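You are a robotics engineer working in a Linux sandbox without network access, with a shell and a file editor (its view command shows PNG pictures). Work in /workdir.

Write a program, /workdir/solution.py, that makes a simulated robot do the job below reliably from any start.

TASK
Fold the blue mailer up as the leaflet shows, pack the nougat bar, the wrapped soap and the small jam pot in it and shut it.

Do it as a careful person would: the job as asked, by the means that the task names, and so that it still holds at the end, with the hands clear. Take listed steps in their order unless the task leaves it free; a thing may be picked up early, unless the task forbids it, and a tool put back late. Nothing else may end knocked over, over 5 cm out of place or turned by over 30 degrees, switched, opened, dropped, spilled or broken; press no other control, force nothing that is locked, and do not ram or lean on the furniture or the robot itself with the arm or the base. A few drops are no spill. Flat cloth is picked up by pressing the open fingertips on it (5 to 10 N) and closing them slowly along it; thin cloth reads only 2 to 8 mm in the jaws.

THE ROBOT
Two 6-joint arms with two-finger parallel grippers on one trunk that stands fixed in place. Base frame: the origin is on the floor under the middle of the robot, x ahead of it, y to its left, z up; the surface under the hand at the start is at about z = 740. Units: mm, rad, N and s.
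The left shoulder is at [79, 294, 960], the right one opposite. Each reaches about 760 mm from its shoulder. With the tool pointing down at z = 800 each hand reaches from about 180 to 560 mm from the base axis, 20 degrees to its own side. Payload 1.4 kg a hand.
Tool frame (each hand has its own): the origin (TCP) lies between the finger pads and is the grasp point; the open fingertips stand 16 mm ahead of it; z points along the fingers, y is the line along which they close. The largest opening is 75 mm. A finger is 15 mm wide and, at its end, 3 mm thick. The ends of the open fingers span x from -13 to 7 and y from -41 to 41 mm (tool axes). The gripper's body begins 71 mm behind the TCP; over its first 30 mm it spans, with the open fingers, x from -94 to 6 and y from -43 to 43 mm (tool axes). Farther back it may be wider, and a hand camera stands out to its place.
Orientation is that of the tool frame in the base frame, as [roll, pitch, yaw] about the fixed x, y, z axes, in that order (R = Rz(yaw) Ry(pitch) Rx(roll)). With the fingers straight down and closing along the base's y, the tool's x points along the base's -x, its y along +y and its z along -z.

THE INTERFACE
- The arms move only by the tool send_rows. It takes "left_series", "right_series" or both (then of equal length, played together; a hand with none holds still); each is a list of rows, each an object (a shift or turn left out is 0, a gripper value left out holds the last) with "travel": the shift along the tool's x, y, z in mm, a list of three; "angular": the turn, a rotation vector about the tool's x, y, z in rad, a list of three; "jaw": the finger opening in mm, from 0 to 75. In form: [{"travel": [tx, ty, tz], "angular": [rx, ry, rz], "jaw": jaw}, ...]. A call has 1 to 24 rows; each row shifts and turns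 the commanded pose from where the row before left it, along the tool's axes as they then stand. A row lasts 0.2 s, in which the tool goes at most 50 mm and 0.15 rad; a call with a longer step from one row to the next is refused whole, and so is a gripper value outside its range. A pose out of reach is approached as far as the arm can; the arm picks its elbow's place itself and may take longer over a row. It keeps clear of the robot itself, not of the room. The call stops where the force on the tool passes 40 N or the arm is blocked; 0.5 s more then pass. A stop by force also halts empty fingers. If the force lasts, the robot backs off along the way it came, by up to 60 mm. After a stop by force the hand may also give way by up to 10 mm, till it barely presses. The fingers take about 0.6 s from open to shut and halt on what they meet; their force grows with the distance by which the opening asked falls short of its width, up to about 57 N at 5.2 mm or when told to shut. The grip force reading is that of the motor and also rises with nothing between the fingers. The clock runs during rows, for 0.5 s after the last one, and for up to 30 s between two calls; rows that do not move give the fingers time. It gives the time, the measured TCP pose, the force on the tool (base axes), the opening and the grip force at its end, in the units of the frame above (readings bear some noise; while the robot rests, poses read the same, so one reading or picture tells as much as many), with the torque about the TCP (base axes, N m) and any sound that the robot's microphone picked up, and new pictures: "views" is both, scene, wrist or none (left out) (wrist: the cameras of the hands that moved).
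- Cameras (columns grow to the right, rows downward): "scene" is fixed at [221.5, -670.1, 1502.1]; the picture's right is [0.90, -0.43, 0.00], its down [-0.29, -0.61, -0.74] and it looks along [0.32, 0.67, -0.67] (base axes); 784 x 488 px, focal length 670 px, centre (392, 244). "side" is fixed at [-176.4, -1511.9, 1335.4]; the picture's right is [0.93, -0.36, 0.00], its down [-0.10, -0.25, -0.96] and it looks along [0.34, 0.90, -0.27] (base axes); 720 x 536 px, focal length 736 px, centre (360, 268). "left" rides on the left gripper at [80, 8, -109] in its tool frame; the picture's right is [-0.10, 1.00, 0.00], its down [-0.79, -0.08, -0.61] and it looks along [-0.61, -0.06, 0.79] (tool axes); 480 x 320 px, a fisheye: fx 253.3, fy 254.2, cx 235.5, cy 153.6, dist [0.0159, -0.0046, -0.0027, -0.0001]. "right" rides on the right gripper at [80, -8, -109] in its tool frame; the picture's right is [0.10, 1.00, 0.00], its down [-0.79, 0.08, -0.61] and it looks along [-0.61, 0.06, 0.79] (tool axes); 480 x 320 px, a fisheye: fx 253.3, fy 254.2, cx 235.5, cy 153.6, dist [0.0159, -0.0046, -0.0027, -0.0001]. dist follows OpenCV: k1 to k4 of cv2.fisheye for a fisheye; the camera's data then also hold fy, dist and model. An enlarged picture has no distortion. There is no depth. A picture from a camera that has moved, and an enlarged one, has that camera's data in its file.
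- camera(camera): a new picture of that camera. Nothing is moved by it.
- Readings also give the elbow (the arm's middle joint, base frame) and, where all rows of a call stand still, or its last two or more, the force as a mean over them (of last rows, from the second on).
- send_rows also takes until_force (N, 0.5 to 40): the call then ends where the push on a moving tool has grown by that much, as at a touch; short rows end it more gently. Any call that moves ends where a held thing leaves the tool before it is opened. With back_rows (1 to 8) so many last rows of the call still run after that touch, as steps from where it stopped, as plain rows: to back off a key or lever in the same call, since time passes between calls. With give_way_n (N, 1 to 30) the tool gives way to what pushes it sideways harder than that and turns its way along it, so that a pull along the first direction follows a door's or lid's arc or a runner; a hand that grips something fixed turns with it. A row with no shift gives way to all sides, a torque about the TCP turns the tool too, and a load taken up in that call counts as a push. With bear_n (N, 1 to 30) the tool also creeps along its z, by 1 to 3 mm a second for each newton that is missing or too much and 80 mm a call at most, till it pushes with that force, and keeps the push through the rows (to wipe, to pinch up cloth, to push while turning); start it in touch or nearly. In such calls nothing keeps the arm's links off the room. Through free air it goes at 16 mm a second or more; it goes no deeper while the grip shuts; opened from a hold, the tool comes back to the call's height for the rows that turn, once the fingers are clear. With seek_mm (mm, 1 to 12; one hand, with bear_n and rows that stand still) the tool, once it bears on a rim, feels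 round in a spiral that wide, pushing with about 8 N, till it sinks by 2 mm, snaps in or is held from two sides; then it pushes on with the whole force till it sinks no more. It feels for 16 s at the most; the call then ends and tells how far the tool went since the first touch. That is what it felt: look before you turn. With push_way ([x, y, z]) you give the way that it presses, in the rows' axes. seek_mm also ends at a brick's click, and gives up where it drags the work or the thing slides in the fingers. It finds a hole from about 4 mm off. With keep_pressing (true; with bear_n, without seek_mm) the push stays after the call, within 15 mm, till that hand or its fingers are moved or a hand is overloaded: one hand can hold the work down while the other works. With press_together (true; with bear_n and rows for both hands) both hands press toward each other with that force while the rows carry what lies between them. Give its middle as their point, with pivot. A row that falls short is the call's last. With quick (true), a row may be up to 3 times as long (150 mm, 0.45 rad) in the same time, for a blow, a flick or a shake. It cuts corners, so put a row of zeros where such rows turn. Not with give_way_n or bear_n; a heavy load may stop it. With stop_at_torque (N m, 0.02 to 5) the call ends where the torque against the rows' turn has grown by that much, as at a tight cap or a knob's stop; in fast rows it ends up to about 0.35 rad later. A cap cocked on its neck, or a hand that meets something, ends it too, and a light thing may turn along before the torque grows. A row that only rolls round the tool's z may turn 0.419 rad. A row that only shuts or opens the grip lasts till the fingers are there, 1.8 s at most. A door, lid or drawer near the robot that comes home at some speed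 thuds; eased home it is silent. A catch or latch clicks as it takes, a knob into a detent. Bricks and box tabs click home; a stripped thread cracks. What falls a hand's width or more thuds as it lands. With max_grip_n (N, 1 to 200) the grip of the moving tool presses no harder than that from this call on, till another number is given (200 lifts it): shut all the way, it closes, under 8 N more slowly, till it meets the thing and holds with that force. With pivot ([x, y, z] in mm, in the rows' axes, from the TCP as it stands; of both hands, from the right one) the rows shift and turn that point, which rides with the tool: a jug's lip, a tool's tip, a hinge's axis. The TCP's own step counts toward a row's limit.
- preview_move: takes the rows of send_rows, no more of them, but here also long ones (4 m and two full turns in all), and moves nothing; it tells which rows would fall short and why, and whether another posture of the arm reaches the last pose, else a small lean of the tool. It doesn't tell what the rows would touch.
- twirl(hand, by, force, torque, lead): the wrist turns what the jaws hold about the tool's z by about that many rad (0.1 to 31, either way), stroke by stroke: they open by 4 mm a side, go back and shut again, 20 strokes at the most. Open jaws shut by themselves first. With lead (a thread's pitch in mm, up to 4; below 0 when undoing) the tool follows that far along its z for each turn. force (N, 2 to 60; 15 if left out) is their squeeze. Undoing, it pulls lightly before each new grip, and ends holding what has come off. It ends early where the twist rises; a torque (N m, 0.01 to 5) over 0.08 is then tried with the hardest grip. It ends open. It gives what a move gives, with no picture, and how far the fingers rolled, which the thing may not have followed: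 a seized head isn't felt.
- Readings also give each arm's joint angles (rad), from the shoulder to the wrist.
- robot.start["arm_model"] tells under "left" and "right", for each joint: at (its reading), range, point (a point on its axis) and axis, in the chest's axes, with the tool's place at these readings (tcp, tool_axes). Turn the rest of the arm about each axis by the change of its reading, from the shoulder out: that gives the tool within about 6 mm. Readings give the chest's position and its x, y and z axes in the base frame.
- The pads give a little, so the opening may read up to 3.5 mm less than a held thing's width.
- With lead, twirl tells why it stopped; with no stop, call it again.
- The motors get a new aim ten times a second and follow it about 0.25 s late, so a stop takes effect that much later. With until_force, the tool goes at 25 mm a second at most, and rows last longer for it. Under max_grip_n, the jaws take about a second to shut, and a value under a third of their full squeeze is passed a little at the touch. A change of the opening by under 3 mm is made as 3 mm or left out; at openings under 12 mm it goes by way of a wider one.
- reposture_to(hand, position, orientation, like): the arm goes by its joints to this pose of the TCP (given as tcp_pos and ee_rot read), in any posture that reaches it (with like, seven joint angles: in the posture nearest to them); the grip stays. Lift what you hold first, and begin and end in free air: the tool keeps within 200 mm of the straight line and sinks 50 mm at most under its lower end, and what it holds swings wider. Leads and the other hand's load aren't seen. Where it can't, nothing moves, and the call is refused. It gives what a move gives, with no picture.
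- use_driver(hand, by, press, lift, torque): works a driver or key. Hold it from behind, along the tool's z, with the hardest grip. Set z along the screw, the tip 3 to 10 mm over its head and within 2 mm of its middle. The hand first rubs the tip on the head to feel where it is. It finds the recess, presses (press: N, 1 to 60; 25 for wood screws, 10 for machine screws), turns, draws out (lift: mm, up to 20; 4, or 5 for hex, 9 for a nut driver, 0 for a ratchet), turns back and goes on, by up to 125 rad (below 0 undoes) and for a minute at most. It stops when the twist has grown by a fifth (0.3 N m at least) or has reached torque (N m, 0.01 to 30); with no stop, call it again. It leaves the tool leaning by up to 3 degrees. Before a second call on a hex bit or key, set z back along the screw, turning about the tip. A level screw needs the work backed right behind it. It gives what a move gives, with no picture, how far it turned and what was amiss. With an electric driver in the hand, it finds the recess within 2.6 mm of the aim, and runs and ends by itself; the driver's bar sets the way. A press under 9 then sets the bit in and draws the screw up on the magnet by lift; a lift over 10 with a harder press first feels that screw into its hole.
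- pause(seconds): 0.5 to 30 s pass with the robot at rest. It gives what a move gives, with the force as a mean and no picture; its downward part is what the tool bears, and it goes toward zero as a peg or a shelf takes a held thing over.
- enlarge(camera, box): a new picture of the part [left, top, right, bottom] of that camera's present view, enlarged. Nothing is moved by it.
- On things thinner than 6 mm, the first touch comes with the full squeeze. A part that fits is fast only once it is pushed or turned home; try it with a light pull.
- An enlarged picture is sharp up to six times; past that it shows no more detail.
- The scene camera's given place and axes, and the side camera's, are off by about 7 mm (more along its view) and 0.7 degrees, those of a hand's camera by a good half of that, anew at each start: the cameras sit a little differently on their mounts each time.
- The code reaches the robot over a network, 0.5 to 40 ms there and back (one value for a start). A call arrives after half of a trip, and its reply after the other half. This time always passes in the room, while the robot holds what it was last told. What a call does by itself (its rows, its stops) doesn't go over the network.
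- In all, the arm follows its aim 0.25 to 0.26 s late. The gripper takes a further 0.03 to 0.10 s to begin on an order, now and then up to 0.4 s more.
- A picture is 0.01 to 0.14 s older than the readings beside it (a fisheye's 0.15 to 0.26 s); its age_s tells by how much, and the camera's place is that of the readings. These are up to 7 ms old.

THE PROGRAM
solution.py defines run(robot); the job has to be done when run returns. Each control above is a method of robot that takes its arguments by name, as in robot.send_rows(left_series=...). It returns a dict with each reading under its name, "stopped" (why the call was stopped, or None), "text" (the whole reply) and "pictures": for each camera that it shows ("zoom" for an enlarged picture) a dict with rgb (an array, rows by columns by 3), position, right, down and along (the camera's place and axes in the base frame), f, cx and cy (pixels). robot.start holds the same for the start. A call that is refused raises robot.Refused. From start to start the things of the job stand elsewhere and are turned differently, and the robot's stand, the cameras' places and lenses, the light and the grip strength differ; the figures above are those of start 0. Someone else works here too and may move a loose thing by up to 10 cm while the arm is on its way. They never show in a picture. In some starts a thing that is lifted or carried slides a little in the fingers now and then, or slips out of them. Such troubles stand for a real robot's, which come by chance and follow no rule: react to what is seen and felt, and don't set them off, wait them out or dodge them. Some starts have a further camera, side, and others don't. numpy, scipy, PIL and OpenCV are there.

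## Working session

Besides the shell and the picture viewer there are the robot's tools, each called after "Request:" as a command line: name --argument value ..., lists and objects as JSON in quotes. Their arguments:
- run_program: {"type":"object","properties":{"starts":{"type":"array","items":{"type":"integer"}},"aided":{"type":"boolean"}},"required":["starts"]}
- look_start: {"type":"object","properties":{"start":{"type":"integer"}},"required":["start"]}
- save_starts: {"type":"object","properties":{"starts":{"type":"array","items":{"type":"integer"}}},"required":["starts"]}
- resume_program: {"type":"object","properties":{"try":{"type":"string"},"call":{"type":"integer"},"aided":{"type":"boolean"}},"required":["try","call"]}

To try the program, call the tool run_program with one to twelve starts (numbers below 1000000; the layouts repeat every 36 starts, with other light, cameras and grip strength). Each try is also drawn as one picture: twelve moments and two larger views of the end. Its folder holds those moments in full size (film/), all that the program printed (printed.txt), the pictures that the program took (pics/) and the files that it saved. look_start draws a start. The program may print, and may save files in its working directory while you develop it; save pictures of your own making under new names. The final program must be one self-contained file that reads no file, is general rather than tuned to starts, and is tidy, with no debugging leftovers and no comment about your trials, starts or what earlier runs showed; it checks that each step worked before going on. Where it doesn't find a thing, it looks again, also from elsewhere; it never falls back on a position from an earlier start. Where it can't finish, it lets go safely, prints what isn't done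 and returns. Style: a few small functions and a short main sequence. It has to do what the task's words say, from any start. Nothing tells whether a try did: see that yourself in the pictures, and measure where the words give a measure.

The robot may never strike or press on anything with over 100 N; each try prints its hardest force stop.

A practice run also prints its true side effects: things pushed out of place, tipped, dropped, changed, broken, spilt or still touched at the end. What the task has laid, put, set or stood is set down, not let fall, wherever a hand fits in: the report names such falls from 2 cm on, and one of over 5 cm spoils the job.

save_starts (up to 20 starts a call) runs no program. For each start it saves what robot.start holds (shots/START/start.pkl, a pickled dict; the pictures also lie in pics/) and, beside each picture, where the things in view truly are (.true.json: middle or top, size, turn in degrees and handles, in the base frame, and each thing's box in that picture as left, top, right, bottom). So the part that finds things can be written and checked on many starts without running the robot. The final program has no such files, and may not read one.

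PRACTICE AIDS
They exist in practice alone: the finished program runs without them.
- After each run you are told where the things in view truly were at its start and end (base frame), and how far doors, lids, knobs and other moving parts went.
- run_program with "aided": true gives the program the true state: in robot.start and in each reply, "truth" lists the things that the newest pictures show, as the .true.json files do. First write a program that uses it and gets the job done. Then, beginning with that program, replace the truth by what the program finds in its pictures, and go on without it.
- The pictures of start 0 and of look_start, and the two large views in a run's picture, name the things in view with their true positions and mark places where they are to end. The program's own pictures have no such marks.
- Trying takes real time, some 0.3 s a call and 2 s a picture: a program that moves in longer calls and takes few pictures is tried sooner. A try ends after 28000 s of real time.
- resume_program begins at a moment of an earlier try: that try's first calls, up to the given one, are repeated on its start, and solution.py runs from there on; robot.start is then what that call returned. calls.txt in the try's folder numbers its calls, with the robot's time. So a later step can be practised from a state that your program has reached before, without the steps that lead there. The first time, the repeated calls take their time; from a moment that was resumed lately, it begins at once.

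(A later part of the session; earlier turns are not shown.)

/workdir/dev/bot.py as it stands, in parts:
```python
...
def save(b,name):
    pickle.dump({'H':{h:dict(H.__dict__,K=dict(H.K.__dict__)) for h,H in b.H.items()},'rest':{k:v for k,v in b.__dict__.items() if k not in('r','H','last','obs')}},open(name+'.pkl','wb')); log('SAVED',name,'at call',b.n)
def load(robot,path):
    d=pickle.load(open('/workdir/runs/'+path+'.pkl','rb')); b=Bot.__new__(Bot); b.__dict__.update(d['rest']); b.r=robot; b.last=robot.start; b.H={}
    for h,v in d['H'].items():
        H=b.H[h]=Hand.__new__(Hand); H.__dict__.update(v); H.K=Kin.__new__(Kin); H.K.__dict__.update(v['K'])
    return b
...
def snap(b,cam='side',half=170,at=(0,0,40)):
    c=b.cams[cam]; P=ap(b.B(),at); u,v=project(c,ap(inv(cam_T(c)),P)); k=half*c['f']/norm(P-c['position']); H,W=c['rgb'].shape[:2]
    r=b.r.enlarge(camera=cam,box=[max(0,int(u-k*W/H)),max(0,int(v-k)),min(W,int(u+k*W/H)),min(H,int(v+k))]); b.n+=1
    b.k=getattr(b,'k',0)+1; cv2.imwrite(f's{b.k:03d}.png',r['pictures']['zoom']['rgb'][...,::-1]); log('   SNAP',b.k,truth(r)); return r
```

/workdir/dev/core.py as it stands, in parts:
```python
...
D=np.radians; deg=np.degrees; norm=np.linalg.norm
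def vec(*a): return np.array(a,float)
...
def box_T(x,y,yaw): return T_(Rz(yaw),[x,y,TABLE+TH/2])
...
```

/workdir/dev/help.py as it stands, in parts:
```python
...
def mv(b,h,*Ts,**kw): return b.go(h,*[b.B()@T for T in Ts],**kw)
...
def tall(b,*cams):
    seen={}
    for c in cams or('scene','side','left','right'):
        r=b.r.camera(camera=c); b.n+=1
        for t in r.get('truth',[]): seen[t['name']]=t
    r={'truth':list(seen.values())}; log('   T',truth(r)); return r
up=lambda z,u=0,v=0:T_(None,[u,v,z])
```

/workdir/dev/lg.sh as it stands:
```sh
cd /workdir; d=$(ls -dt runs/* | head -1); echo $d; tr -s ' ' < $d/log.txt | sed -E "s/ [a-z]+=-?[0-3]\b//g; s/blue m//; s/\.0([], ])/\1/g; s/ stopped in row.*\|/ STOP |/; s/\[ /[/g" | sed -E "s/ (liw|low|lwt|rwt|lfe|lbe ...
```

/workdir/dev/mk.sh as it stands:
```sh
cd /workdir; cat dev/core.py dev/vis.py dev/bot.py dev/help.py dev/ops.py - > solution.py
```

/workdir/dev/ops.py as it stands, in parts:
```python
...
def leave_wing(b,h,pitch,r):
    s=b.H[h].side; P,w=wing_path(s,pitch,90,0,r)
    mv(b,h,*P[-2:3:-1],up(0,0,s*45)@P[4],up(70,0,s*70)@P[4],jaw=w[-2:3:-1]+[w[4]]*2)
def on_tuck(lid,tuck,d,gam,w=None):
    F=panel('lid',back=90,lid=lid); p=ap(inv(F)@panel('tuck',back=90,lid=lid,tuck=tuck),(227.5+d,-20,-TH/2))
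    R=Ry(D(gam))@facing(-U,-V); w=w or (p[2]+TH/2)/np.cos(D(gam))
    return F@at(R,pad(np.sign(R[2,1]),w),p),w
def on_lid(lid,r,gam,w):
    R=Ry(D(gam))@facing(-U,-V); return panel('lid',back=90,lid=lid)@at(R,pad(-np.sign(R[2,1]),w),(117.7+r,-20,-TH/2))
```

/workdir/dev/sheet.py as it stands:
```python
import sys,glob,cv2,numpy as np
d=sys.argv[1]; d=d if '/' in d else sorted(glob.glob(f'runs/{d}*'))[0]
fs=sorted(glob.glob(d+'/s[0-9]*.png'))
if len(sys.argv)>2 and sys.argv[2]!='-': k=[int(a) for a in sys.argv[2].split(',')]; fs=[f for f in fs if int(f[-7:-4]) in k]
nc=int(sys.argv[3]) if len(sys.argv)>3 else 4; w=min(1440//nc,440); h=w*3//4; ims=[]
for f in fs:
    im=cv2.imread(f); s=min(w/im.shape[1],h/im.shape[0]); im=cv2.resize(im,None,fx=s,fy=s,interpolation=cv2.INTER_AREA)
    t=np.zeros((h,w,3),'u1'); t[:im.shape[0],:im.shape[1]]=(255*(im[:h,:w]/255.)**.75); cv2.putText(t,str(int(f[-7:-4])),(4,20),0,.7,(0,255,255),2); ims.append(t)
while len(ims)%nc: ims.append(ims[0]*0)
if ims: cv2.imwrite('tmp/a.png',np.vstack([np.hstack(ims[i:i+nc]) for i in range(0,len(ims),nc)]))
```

```bash
cd /workdir; sh dev/lg.sh 210 XXX - 3
```

```text
runs/048_start1
222 l 283 to [-36.1 192.9 36.9] err [-2.5 0.6 -3.4] F [-3.5 3.9 0.8] w 8.6 | riw=86 rwt=93 [395, -72, 744] yaw-91 tilt1
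223 l 283.9 to [-2.1 91.2 28.9] err [-1.5 0.7 -1.4] F [-2.7 0.7 9.7] w 8.6 | riw=86 rwt=93 [397, -73, 741] yaw-91 tilt0
 T riw=86 rwt=93 [397, -73, 741] yaw-91 tilt0
225 r 285.7 to [-9.3 -90. 120.5] err [-2. -0.6 -1.5] F [-4.2 -2.7 -1. ] w 0 | rwt=93 [397, -73, 741] yaw-91 tilt0
226 r 287.2 to [-9.3 -90. 26.5] err [-0.8 -0.9 -0.4] F [-1. -0.6 3. ] w 25.9 | riw=86 rwt=93 [397, -73, 741] yaw-91 tilt0
227 r 288.4 to [-9.3 -90. 24.5] err [-0.8 -0.7 0.9] F [-3.5 -0.1 7.6] w 8.6 | rwt=93 [397, -73, 742] yaw-91 tilt0
228 r 289.3 to [-9.3 -90. 24. ] err [-1.7 -0.7 0.7] F [-1.2 -0. 15.8] w 8.6 | rwt=93 [397, -73, 741] yaw-91 tilt0
229 l 291.7 to [-42.1 181.2 138.9] err [0.3 -0.5 -2.5] F [3. -3.1 -0.5] w 25.7 | rwt=94 [398, -73, 742] yaw-91 tilt0
 T rwt=94 [398, -73, 742] yaw-91 tilt0
SAVED hold at call 230
231 l 295.7 to [93.5 150.4 96. ] err [-0.2 0.4 -0.9] F [-0.2 0.1 2. ] w 29.8 | rwt=94 [398, -73, 742] yaw-91 tilt0
232 l 299.4 to [57. 48.4 96. ] err [0.6 1.6 -2.1] F [-3.5 0.9 0.5] w 9.6 | llw=168 riw=86 rwt=94 [400, -74, 743] yaw-91 tilt1
233 l 300.8 to [57. 48.4 96. ] err [0.8 1.2 -2.1] F [-2.3 3.9 0.8] w 6.2 | llw=172 riw=86 rwt=94 [400, -74, 744] yaw-91 tilt1
 SNAP 34 llw=172 riw=86 rwt=94 [400, -74, 744] yaw-91 tilt1
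235 r 303.2 to [-49.3 -180. 134. ] err [0.6 -0.7 -1.2] F [0.2 0.9 -2.5] w 25.7 | llw=172 rwt=93 [400, -78, 743] yaw-89 tilt1
236 l 304.1 to [57. 48.4 96. ] err [-1.3 1.7 -7.4] F [-3.3 1.7 9. ] w 6 | llw=172 rwt=93 [399, -80, 742] yaw-89 tilt0
237 r 307.9 to [93.5 -150.9 106.2] err [-0.3 -1.4 -0.9] F [0.3 -0.4 2. ] w 29.5 | llw=172 rwt=93 [399, -80, 741] yaw-89 tilt0
238 r 311.1 to [57. -48.9 106.2] err [0.7 -7.3 -2.1] F [-3.2 -6.8 1.6] w 8.9 | rlw=171 llw=172 rwt=93 [398, -79, 742] yaw-89 tilt1
239 r 312.4 to [57. -48.9 106.2] err [-0.3 -6.8 -1.4] F [2.1 -8.9 4. ] w 6.2 | rlw=172 llw=172 rwt=93 [396, -77, 744] yaw-90 tilt1
 SNAP 35 rlw=172 llw=172 rwt=93 [396, -77, 744] yaw-90 tilt1
241 r 314.6 to [49.5 -156.9 176.2] err [-0.2 0.3 -2.2] F [-0.1 0.7 -1.4] w 51.8 | llw=172 rlw=94 [397, -78, 741] yaw-89 tilt0
 SNAP 36 llw=172 rlw=94 [397, -78, 742] yaw-89 tilt0
SAVED wings at call 242
243 r 317.6 to [93.6 -21.5 215.4] err [-0.4 0.1 -0.8] F [-8.4 -5.8 -3.5] w 45.8 | llw=172 rlw=94 [397, -78, 742] yaw-89 tilt0
244 r 318.8 to [52.3 -21.5 210.8] err [13.5 1.3 4.2] F [9.6 5.3 5.1] w 45.4 | llw=172 tf=18 rlw=94 [396, -78, 741] yaw-90 tilt0
 SNAP 37 llw=172 tf=18 rlw=94 [396, -78, 741] yaw-90 tilt0
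246 r 320 to [43.4 -21.5 175.5] err [24.3 0.6 9.3] F [-0.4 -2.9 7.4] w 45.1 | llw=172 tf=24 rlw=94 [396, -78, 741] yaw-90 tilt0
 SNAP 38 llw=172 tf=24 rlw=94 [396, -78, 741] yaw-90 tilt0
248 r 320.9 to [43.1 -21.5 158.8] err [21.9 0.6 9.1] F [4.9 1.2 9.2] w 28.6 | llw=172 tf=21 rlw=94 [396, -78, 741] yaw-90 tilt0
 SNAP 39 llw=172 tf=21 rlw=94 [396, -78, 741] yaw-90 tilt0
SAVED tuck at call 249
```

View /workdir/tmp/a.png

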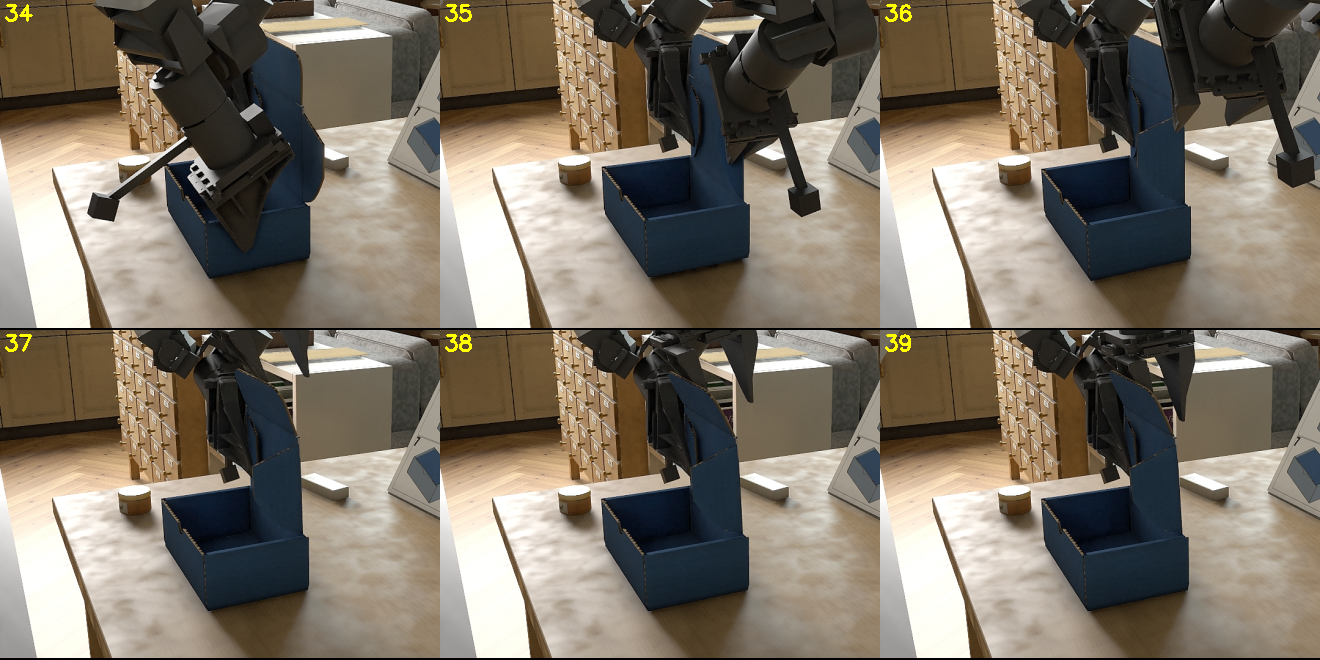

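```bash
cd /workdir; python3 - <<'E'
import cv2,numpy as np
a=cv2.imread('runs/048_start1/s038.png')[0:330,200:560]; b=cv2.imread('runs/048_start1/s039.png')[0:330,200:560]
im=np.hstack([a,b]).astype('f4'); im=255*(im/255)**.6
cv2.imwrite('tmp/a.png',cv2.resize(im,None,fx=1.6,fy=1.6))
E
```

```text
[ WARN:0@0.045] global loadsave.cpp:1063 imwrite_ Unsupported depth image for selected encoder is fallbacked to CV_8U.
```

View /workdir/tmp/a.png

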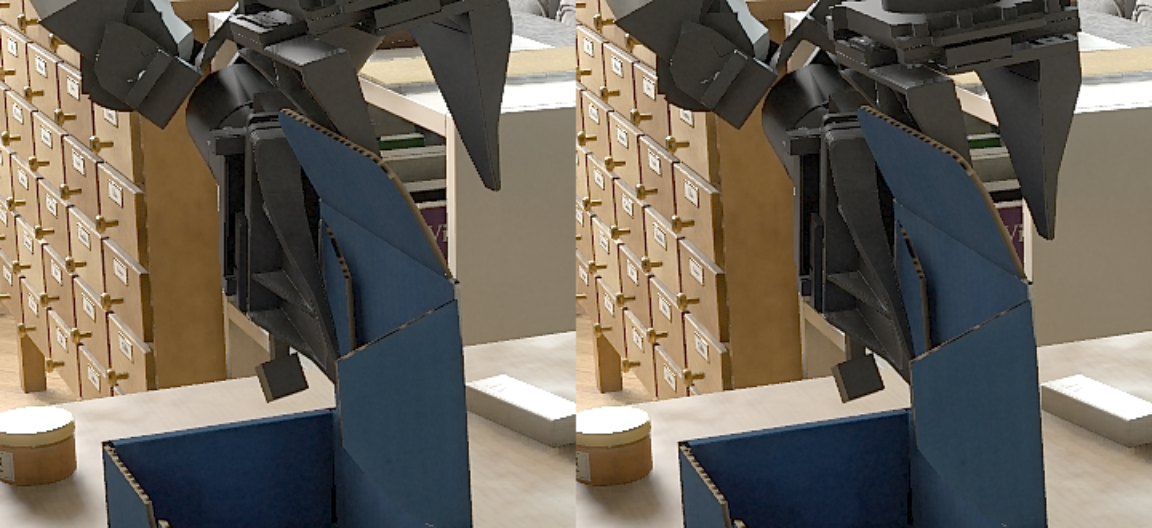

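```bash
cd /workdir
sh dev/mk.sh <<'E'
def run(robot):
    b=load(robot,'048_start1/wings'); S=lambda:snap(b,half=170,at=(0,0,110)); h='right'; b.box=box_T(396,-78,D(0))
    P=lambda t,d,g,w=46:on_tuck(0,t,d,g,w)[0]; N=lambda t,f:-f*vec(np.cos(D(t)),0,np.sin(D(t)))
    mv(b,h,up(0,0,-110)@P(-20,40,-15),P(-20,40,-15),jaw=46)
    mv(b,h,P(0,43,-15),P(20,43,-15),P(40,43,-15),step=10,push=N(25,7)); S()
    mv(b,h,P(55,43,-12),P(70,42,-10),step=10,push=N(60,7)); S()
    mv(b,h,P(85,39,-7),P(100,35,-3),step=10,push=N(90,7)); 
    T,w=on_tuck(0,118,31,0); mv(b,h,P(110,33,0,38),T,jaw=[38,w],push=N(90,5)); S(); save(b,'tuck')
    leave_wing(b,'left',15,35); S()
    for way in(((20,10),(45,25)),((58,32),(68,38))):
        Ts,ws=zip(*[on_tuck(l,118,31,g) for l,g in way]); mv(b,h,*Ts,jaw=ws,step=12,push=-4*Z); S()
    save(b,'in')
    mv(b,h,on_lid(72,80,45,60),on_lid(80,88,58,60),jaw=60,step=8,push=-4*Z); S()
    mv(b,h,on_lid(90,95,70,60),step=5,push=-8*Z); S()
    mv(b,h,up(70)@on_lid(90,95,70,60),step=10); S(); tall(b,'scene','right')
E
```

```text
(no output)
```

Request:
resume_program --try "048_start1" --call 242 --aided true

```text
start 1: the program ran to its end; ended at 336 s after 22 calls; force stops 0; side effects: gift mailer flap is still touched; picture: runs/049_start1/film.png
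truly, at the start (base frame, mm): blue mailer middle [357.0, -116.0, 741.0], turned -90.0 degrees; nougat bar middle [606.0, 113.0, 748.0], turned 103.0 degrees; blue mailer inside top [361.0, -116.0, 743.0], turned -90.0 degrees; wrapped soap middle [484.0, 109.0, 750.0], turned -23.0 degrees; small jam pot middle [332.0, 160.0, 755.0], turned -97.0 degrees; blue mailer front wall middle [270.0, -116.0, 741.0], turned to 0.0 degrees (shut 90.0, open 0.0); blue mailer right front ear middle [271.0, -231.0, 741.0], turned to -0.0 degrees (shut 90.0, open 0.0); blue mailer right outer wall middle [356.0, -240.0, 741.0], turned to -0.0 degrees (shut 90.0, open 0.0); blue mailer left front ear middle [272.0, -1.0, 741.0], turned to -0.0 degrees (shut 90.0, open 0.0); blue mailer back wall middle [444.0, -117.0, 741.0], turned to -0.0 degrees (shut 90.0, open 0.0); blue mailer left outer wall middle [358.0, 8.0, 741.0], turned to -0.0 degrees (shut 90.0, open 0.0); blue mailer right wall top middle [356.0, -274.0, 741.0], turned to 0.0 degrees (shut 90.0, open 0.0); blue mailer right back ear middle [442.0, -232.0, 741.0], turned to 0.0 degrees (shut 90.0, open 0.0); blue mailer left wall top middle [358.0, 42.0, 741.0], turned to 0.0 degrees (shut 90.0, open 0.0); blue mailer right inner wall middle [356.0, -307.0, 741.0], turned to 0.0 degrees (shut 90.0, open 0.0); blue mailer left back ear middle [443.0, -2.0, 741.0], turned to 0.0 degrees (shut 90.0, open 0.0)
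truly, at the end (base frame, mm): blue mailer middle [383.0, -83.0, 741.0], turned -92.0 degrees; nougat bar middle [606.0, 113.0, 748.0], turned 103.0 degrees; blue mailer inside top [387.0, -83.0, 743.0], turned -92.0 degrees; wrapped soap middle [482.0, 110.0, 750.0], turned -23.0 degrees; small jam pot middle [332.0, 160.0, 755.0], turned -97.0 degrees; blue mailer tuck flap middle [328.0, -81.0, 861.0], turned to 61.3 degrees (shut 90.0, open 0.0); blue mailer lid middle [395.0, -83.0, 837.0], turned to 49.7 degrees (shut 90.0, open 0.0); blue mailer right lid wing middle [377.0, -163.0, 820.0], turned to 93.5 degrees (shut 90.0, open 0.0); blue mailer front wall middle [327.0, -81.0, 772.0], turned to 90.9 degrees (shut 90.0, open 0.0); blue mailer right wall top middle [379.0, -173.0, 802.0], turned to 92.6 degrees (shut 90.0, open 0.0); blue mailer left lid wing middle [384.0, -6.0, 821.0], turned to 103.2 degrees (shut 90.0, open 0.0); blue mailer right inner wall middle [379.0, -169.0, 772.0], turned to 86.7 degrees (shut 90.0, open 0.0); blue mailer right outer wall middle [379.0, -176.0, 772.0], turned to 89.6 degrees (shut 90.0, open 0.0); blue mailer left wall top middle [386.0, 7.0, 803.0], turned to 89.6 degrees (shut 90.0, open 0.0); blue mailer back wall middle [438.0, -85.0, 772.0], turned to 91.2 degrees (shut 90.0, open 0.0); blue mailer left front ear middle [355.0, 8.0, 770.0], turned to 89.5 degrees (shut 90.0, open 0.0)
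truly, parts that move: blue mailer front wall turns from 90 (shut) to 0 (open) degrees: 0 at the start, 0 to 91.3 on the way, 90.9 at the end; blue mailer right front ear turns from 90 (shut) to 0 (open) degrees: -0 at the start, -0 to -0 on the way, -0 at the end; blue mailer right outer wall turns from 90 (shut) to 0 (open) degrees: -0 at the start, -0 to 90.3 on the way, 89.6 at the end; blue mailer left front ear turns from 90 (shut) to 0 (open) degrees: -0 at the start, -0 to 89.9 on the way, 89.5 at the end; blue mailer back wall turns from 90 (shut) to 0 (open) degrees: -0 at the start, -0 to 91.3 on the way, 91.2 at the end; blue mailer left outer wall turns from 90 (shut) to 0 (open) degrees: -0 at the start, -0 to 90.4 on the way, 89.5 at the end; blue mailer right wall top turns from 90 (shut) to 0 (open) degrees: 0 at the start, 0 to 94 on the way, 92.6 at the end; blue mailer right back ear turns from 90 (shut) to 0 (open) degrees: 0 at the start, 0 to 0 on the way, 0 at the end
```

```bash
cd /workdir; sh dev/lg.sh 210 SNAP - 3
```

```text
runs/049_start1
243 r 317.6 to [93.6 -21.5 215.4] err [0. 0. -1.] F [-7.4 -6. -3.4] w 45.8 | llw=172 rlw=94 [397, -78, 741] yaw-89 tilt0
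244 r 319.4 to [52. -21.5 211.9] err [-2.6 -1.2 -3.5] F [8.4 1.5 5.5] w 45.4 | llw=172 tf=29 rlw=94 [391, -79, 741] yaw-92 tilt0
246 r 320.8 to [40.1 -21.5 191.8] err [-4.8 -0.3 -4.9] F [-0.8 -4.3 3.6] w 45.6 | llw=172 tf=70 rlw=94 [391, -79, 741] yaw-92 tilt0
248 r 322.2 to [44.8 -21.5 168.6] err [-5.1 -1.5 -5.3] F [-7. -4.4 2.9] w 45.8 | llw=172 tf=106 rlw=94 rwt=93 [391, -79, 742] yaw-92 tilt0
249 r 323.3 to [43.1 -21.5 158.8] err [-3.6 -1.9 -0.7] F [-0.2 -0.1 5.9] w 29 | llw=172 tf=117 rlw=94 rwt=93 [393, -80, 742] yaw-91 tilt0
SAVED tuck at call 250
251 l 325.7 to [49.5 156.4 166. ] err [-1.8 0.5 -4. ] F [0. -0.8 -1.7] w 52.3 | tf=116 rlw=94 llw=117 rwt=93 [393, -80, 742] yaw-91 tilt0
253 r 328.5 to [-16.3 -21.5 116.3] err [-4.3 -0.9 -3.8] F [-1.4 0.3 2.6] w 31 | tf=112 l=49 rlw=94 rwt=93 llw=103 [397, -81, 741] yaw-91 tilt0
255 r 330.4 to [-27.3 -21.5 81.9] err [3.7 -2.2 8.4] F [-6.6 0.8 18.7] w 38.6 | tf=103 l=60 rlw=94 rwt=93 llw=103 [406, -82, 741] yaw-90 tilt0
SAVED in at call 256
257 r 332 to [-57.8 -21.5 67.7] err [1.2 -0.3 -1.5] F [-0.9 -0.8 2.7] w 59.8 | tf=66 l=78 rlw=94 rwt=93 llw=103 [390, -81, 741] yaw-92 tilt0
259 r 333.4 to [-66.7 -21.5 53.4] err [2.9 -0. 0.9] F [-1.9 -0.9 11.9] w 60 | tf=50 l=86 rlw=94 rwt=93 llw=103 [386, -82, 741] yaw-92 tilt0
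261 r 335.4 to [-66.7 -21.5 123.4] err [0.9 -1.6 -0.8] F [0.2 -0.5 -2.9] w 59.5 | tf=61 l=50 rlw=94 rwt=93 llw=103 [383, -83, 741] yaw-92 tilt0
 T tf=61 l=50 rlw=94 rwt=93 llw=103 [383, -83, 741] yaw-92 tilt0
```

View /workdir/tmp/a.png

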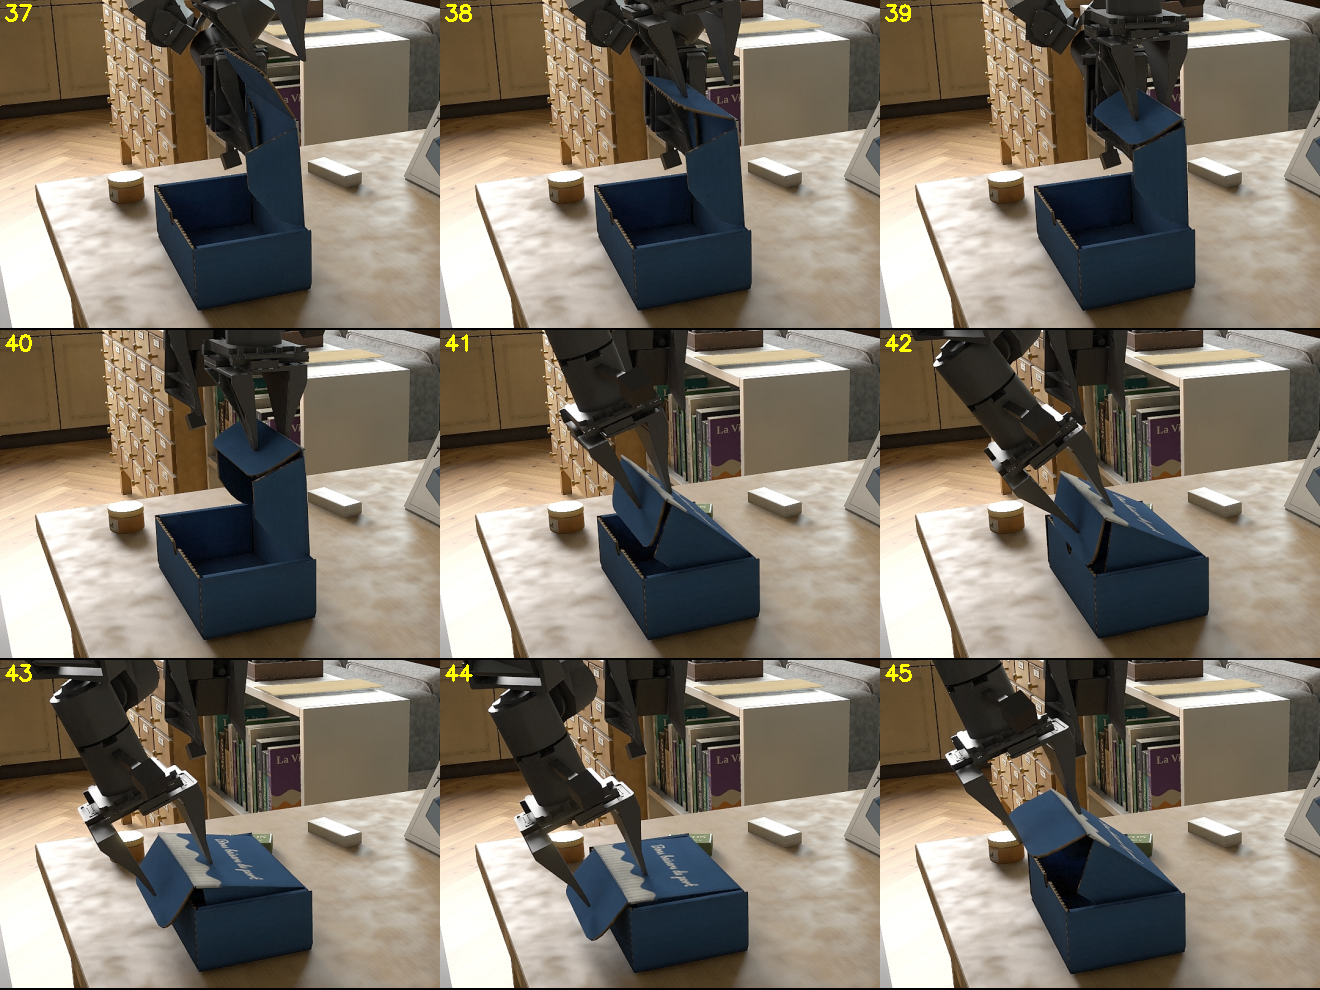

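```bash
cd /workdir
sh dev/mk.sh <<'E'
def run(robot):
    b=load(robot,'049_start1/tuck'); S=lambda:snap(b,half=130,at=(0,0,70)); h='right'; b.box=box_T(393,-80,D(-1))
    leave_wing(b,'left',15,35); save(b,'free')
    for way,F in((((12,8,33),(25,18,36),(45,36,38)),(0,0,-5)),(((52,43,38),(58,49,38)),(2,0,-6)),(((62,53,38),(65,55,38)),(2,0,-6))):
        Ts,ws=zip(*[on_tuck(l,120,d,g) for l,g,d in way]); mv(b,h,*Ts,jaw=ws,step=10,push=F,max_grip_n=10); S()
    w=ws[-1]
    mv(b,h,on_lid(70,44,66,w+3),on_lid(75,46,73,w+9),on_lid(78,55,74,w+9),jaw=[w+3,w+9,w+9],step=6,push=-6*Z); S(); save(b,'in')
    mv(b,h,on_lid(84,80,76,w+9),on_lid(90,95,80,w+9),step=6,push=-7*Z); S()
    mv(b,h,up(70)@on_lid(90,95,80,w+9),step=10); S(); b.r.pause(seconds=3); tall(b,'scene','right')
E
```

```text
(no output)
```

Request:
resume_program --try "049_start1" --call 250 --aided true

```text
start 1: the program ran to its end; ended at 341 s after 16 calls; force stops 0; side effects: none; picture: runs/050_start1/film.png
truly, at the start (base frame, mm): blue mailer middle [357.0, -116.0, 741.0], turned -90.0 degrees; nougat bar middle [606.0, 113.0, 748.0], turned 103.0 degrees; blue mailer inside top [361.0, -116.0, 743.0], turned -90.0 degrees; wrapped soap middle [484.0, 109.0, 750.0], turned -23.0 degrees; small jam pot middle [332.0, 160.0, 755.0], turned -97.0 degrees; blue mailer front wall middle [270.0, -116.0, 741.0], turned to 0.0 degrees (shut 90.0, open 0.0); blue mailer right front ear middle [271.0, -231.0, 741.0], turned to -0.0 degrees (shut 90.0, open 0.0); blue mailer right outer wall middle [356.0, -240.0, 741.0], turned to -0.0 degrees (shut 90.0, open 0.0); blue mailer left front ear middle [272.0, -1.0, 741.0], turned to -0.0 degrees (shut 90.0, open 0.0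); blue mailer back wall middle [444.0, -117.0, 741.0], turned to -0.0 degrees (shut 90.0, open 0.0); blue mailer left outer wall middle [358.0, 8.0, 741.0], turned to -0.0 degrees (shut 90.0, open 0.0); blue mailer right wall top middle [356.0, -274.0, 741.0], turned to 0.0 degrees (shut 90.0, open 0.0); blue mailer right back ear middle [442.0, -232.0, 741.0], turned to 0.0 degrees (shut 90.0, open 0.0); blue mailer left wall top middle [358.0, 42.0, 741.0], turned to 0.0 degrees (shut 90.0, open 0.0); blue mailer right inner wall middle [356.0, -307.0, 741.0], turned to 0.0 degrees (shut 90.0, open 0.0); blue mailer left back ear middle [443.0, -2.0, 741.0], turned to 0.0 degrees (shut 90.0, open 0.0)
truly, at the end (base frame, mm): blue mailer middle [357.0, -82.0, 741.0], turned -98.0 degrees; nougat bar middle [606.0, 113.0, 748.0], turned 103.0 degrees; wrapped soap middle [482.0, 110.0, 750.0], turned -23.0 degrees; small jam pot middle [332.0, 160.0, 755.0], turned -97.0 degrees; blue mailer lid middle [357.0, -82.0, 800.0], turned to 91.2 degrees (shut 90.0, open 0.0); blue mailer right wall top middle [345.0, -171.0, 802.0], turned to 92.7 degrees (shut 90.0, open 0.0); blue mailer front wall middle [301.0, -74.0, 772.0], turned to 89.2 degrees (shut 90.0, open 0.0); blue mailer tuck flap middle [304.0, -75.0, 771.0], turned to 88.4 degrees (shut 90.0, open 0.0); blue mailer right lid wing middle [347.0, -162.0, 778.0], turned to 93.5 degrees (shut 90.0, open 0.0); blue mailer right inner wall middle [345.0, -167.0, 772.0], turned to 86.7 degrees (shut 90.0, open 0.0); blue mailer right outer wall middle [344.0, -175.0, 772.0], turned to 89.6 degrees (shut 90.0, open 0.0); blue mailer left wall top middle [369.0, 8.0, 803.0], turned to 89.6 degrees (shut 90.0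, open 0.0); blue mailer back wall middle [413.0, -89.0, 772.0], turned to 91.2 degrees (shut 90.0, open 0.0); blue mailer left lid wing middle [368.0, -6.0, 778.0], turned to 103.2 degrees (shut 90.0, open 0.0); blue mailer left front ear middle [338.0, 12.0, 771.0], turned to 89.5 degrees (shut 90.0, open 0.0); blue mailer left inner wall middle [369.0, 4.0, 773.0], turned to 89.7 degrees (shut 90.0, open 0.0)
truly, parts that move: blue mailer front wall turns from 90 (shut) to 0 (open) degrees: 0 at the start, 0 to 89.4 on the way, 89.2 at the end; blue mailer right front ear turns from 90 (shut) to 0 (open) degrees: -0 at the start, -0 to -0 on the way, -0 at the end; blue mailer right outer wall turns from 90 (shut) to 0 (open) degrees: -0 at the start, -0 to 89.6 on the way, 89.6 at the end; blue mailer left front ear turns from 90 (shut) to 0 (open) degrees: -0 at the start, -0 to 89.5 on the way, 89.5 at the end; blue mailer back wall turns from 90 (shut) to 0 (open) degrees: -0 at the start, -0 to 91.3 on the way, 91.2 at the end; blue mailer left outer wall turns from 90 (shut) to 0 (open) degrees: -0 at the start, -0 to 89.5 on the way, 89.5 at the end; blue mailer right wall top turns from 90 (shut) to 0 (open) degrees: 0 at the start, 0 to 92.7 on the way, 92.7 at the end; blue mailer right back ear turns from 90 (shut) to 0 (open) degrees: 0 at the start, 0 to 0 on the way, 0 at the end
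```

```bash
cd /workdir; sh dev/lg.sh 210 SNAP - 3
```

```text
runs/050_start1
251 l 325.7 to [49.5 156.4 166. ] err [-1.8 0.4 -4.4] F [-3.2 -1.7 -0.6] w 52.1 | tf=116 rlw=94 llw=118 rwt=93 [393, -80, 742] yaw-91 tilt0
SAVED free at call 251
252 r 328.3 to [-10.9 -21.5 107.1] err [-3.6 -0.3 -2.6] F [-0.4 -0. 5.3] w 41.8 | tf=114 l=49 rlw=94 rwt=93 llw=103 [394, -80, 741] yaw-91 tilt0
254 r 330.1 to [-13. -21.5 86.8] err [1.8 -0.2 -1.6] F [-4.8 -4.2 4.2] w 54.2 | tf=104 l=62 rlw=94 rwt=93 llw=103 [404, -80, 741] yaw-92 tilt0
256 r 331.6 to [-11.1 -21.5 76.2] err [2.6 0.3 -1.8] F [-2.5 -0.6 3.8] w 61.4 | l=70 tf=103 rlw=94 rwt=93 llw=103 [406, -80, 741] yaw-92 tilt0
258 r 333.4 to [-31.8 -21.5 72.7] err [4. 1.7 -4.1] F [3.9 2. 2.4] w 69.6 | l=80 tf=98 rlw=94 rwt=93 llw=103 [394, -81, 741] yaw-93 tilt0
SAVED in at call 259
260 r 335.9 to [-72.8 -21.5 57.7] err [2.3 1.4 -3.2] F [-0.8 -2.2 4. ] w 69.6 | l=91 tf=88 rlw=94 rwt=93 llw=103 [358, -82, 741] yaw-98 tilt0
262 r 337.9 to [-72.8 -21.5 127.7] err [0. -0.6 -0.9] F [0.4 -0.3 -3.1] w 69.6 | l=91 rwt=93 tf=88 rlw=94 llw=103 [357, -82, 741] yaw-98 tilt0
 T l=91 rwt=93 tf=88 rlw=94 llw=103 [357, -82, 741] yaw-98 tilt0
```

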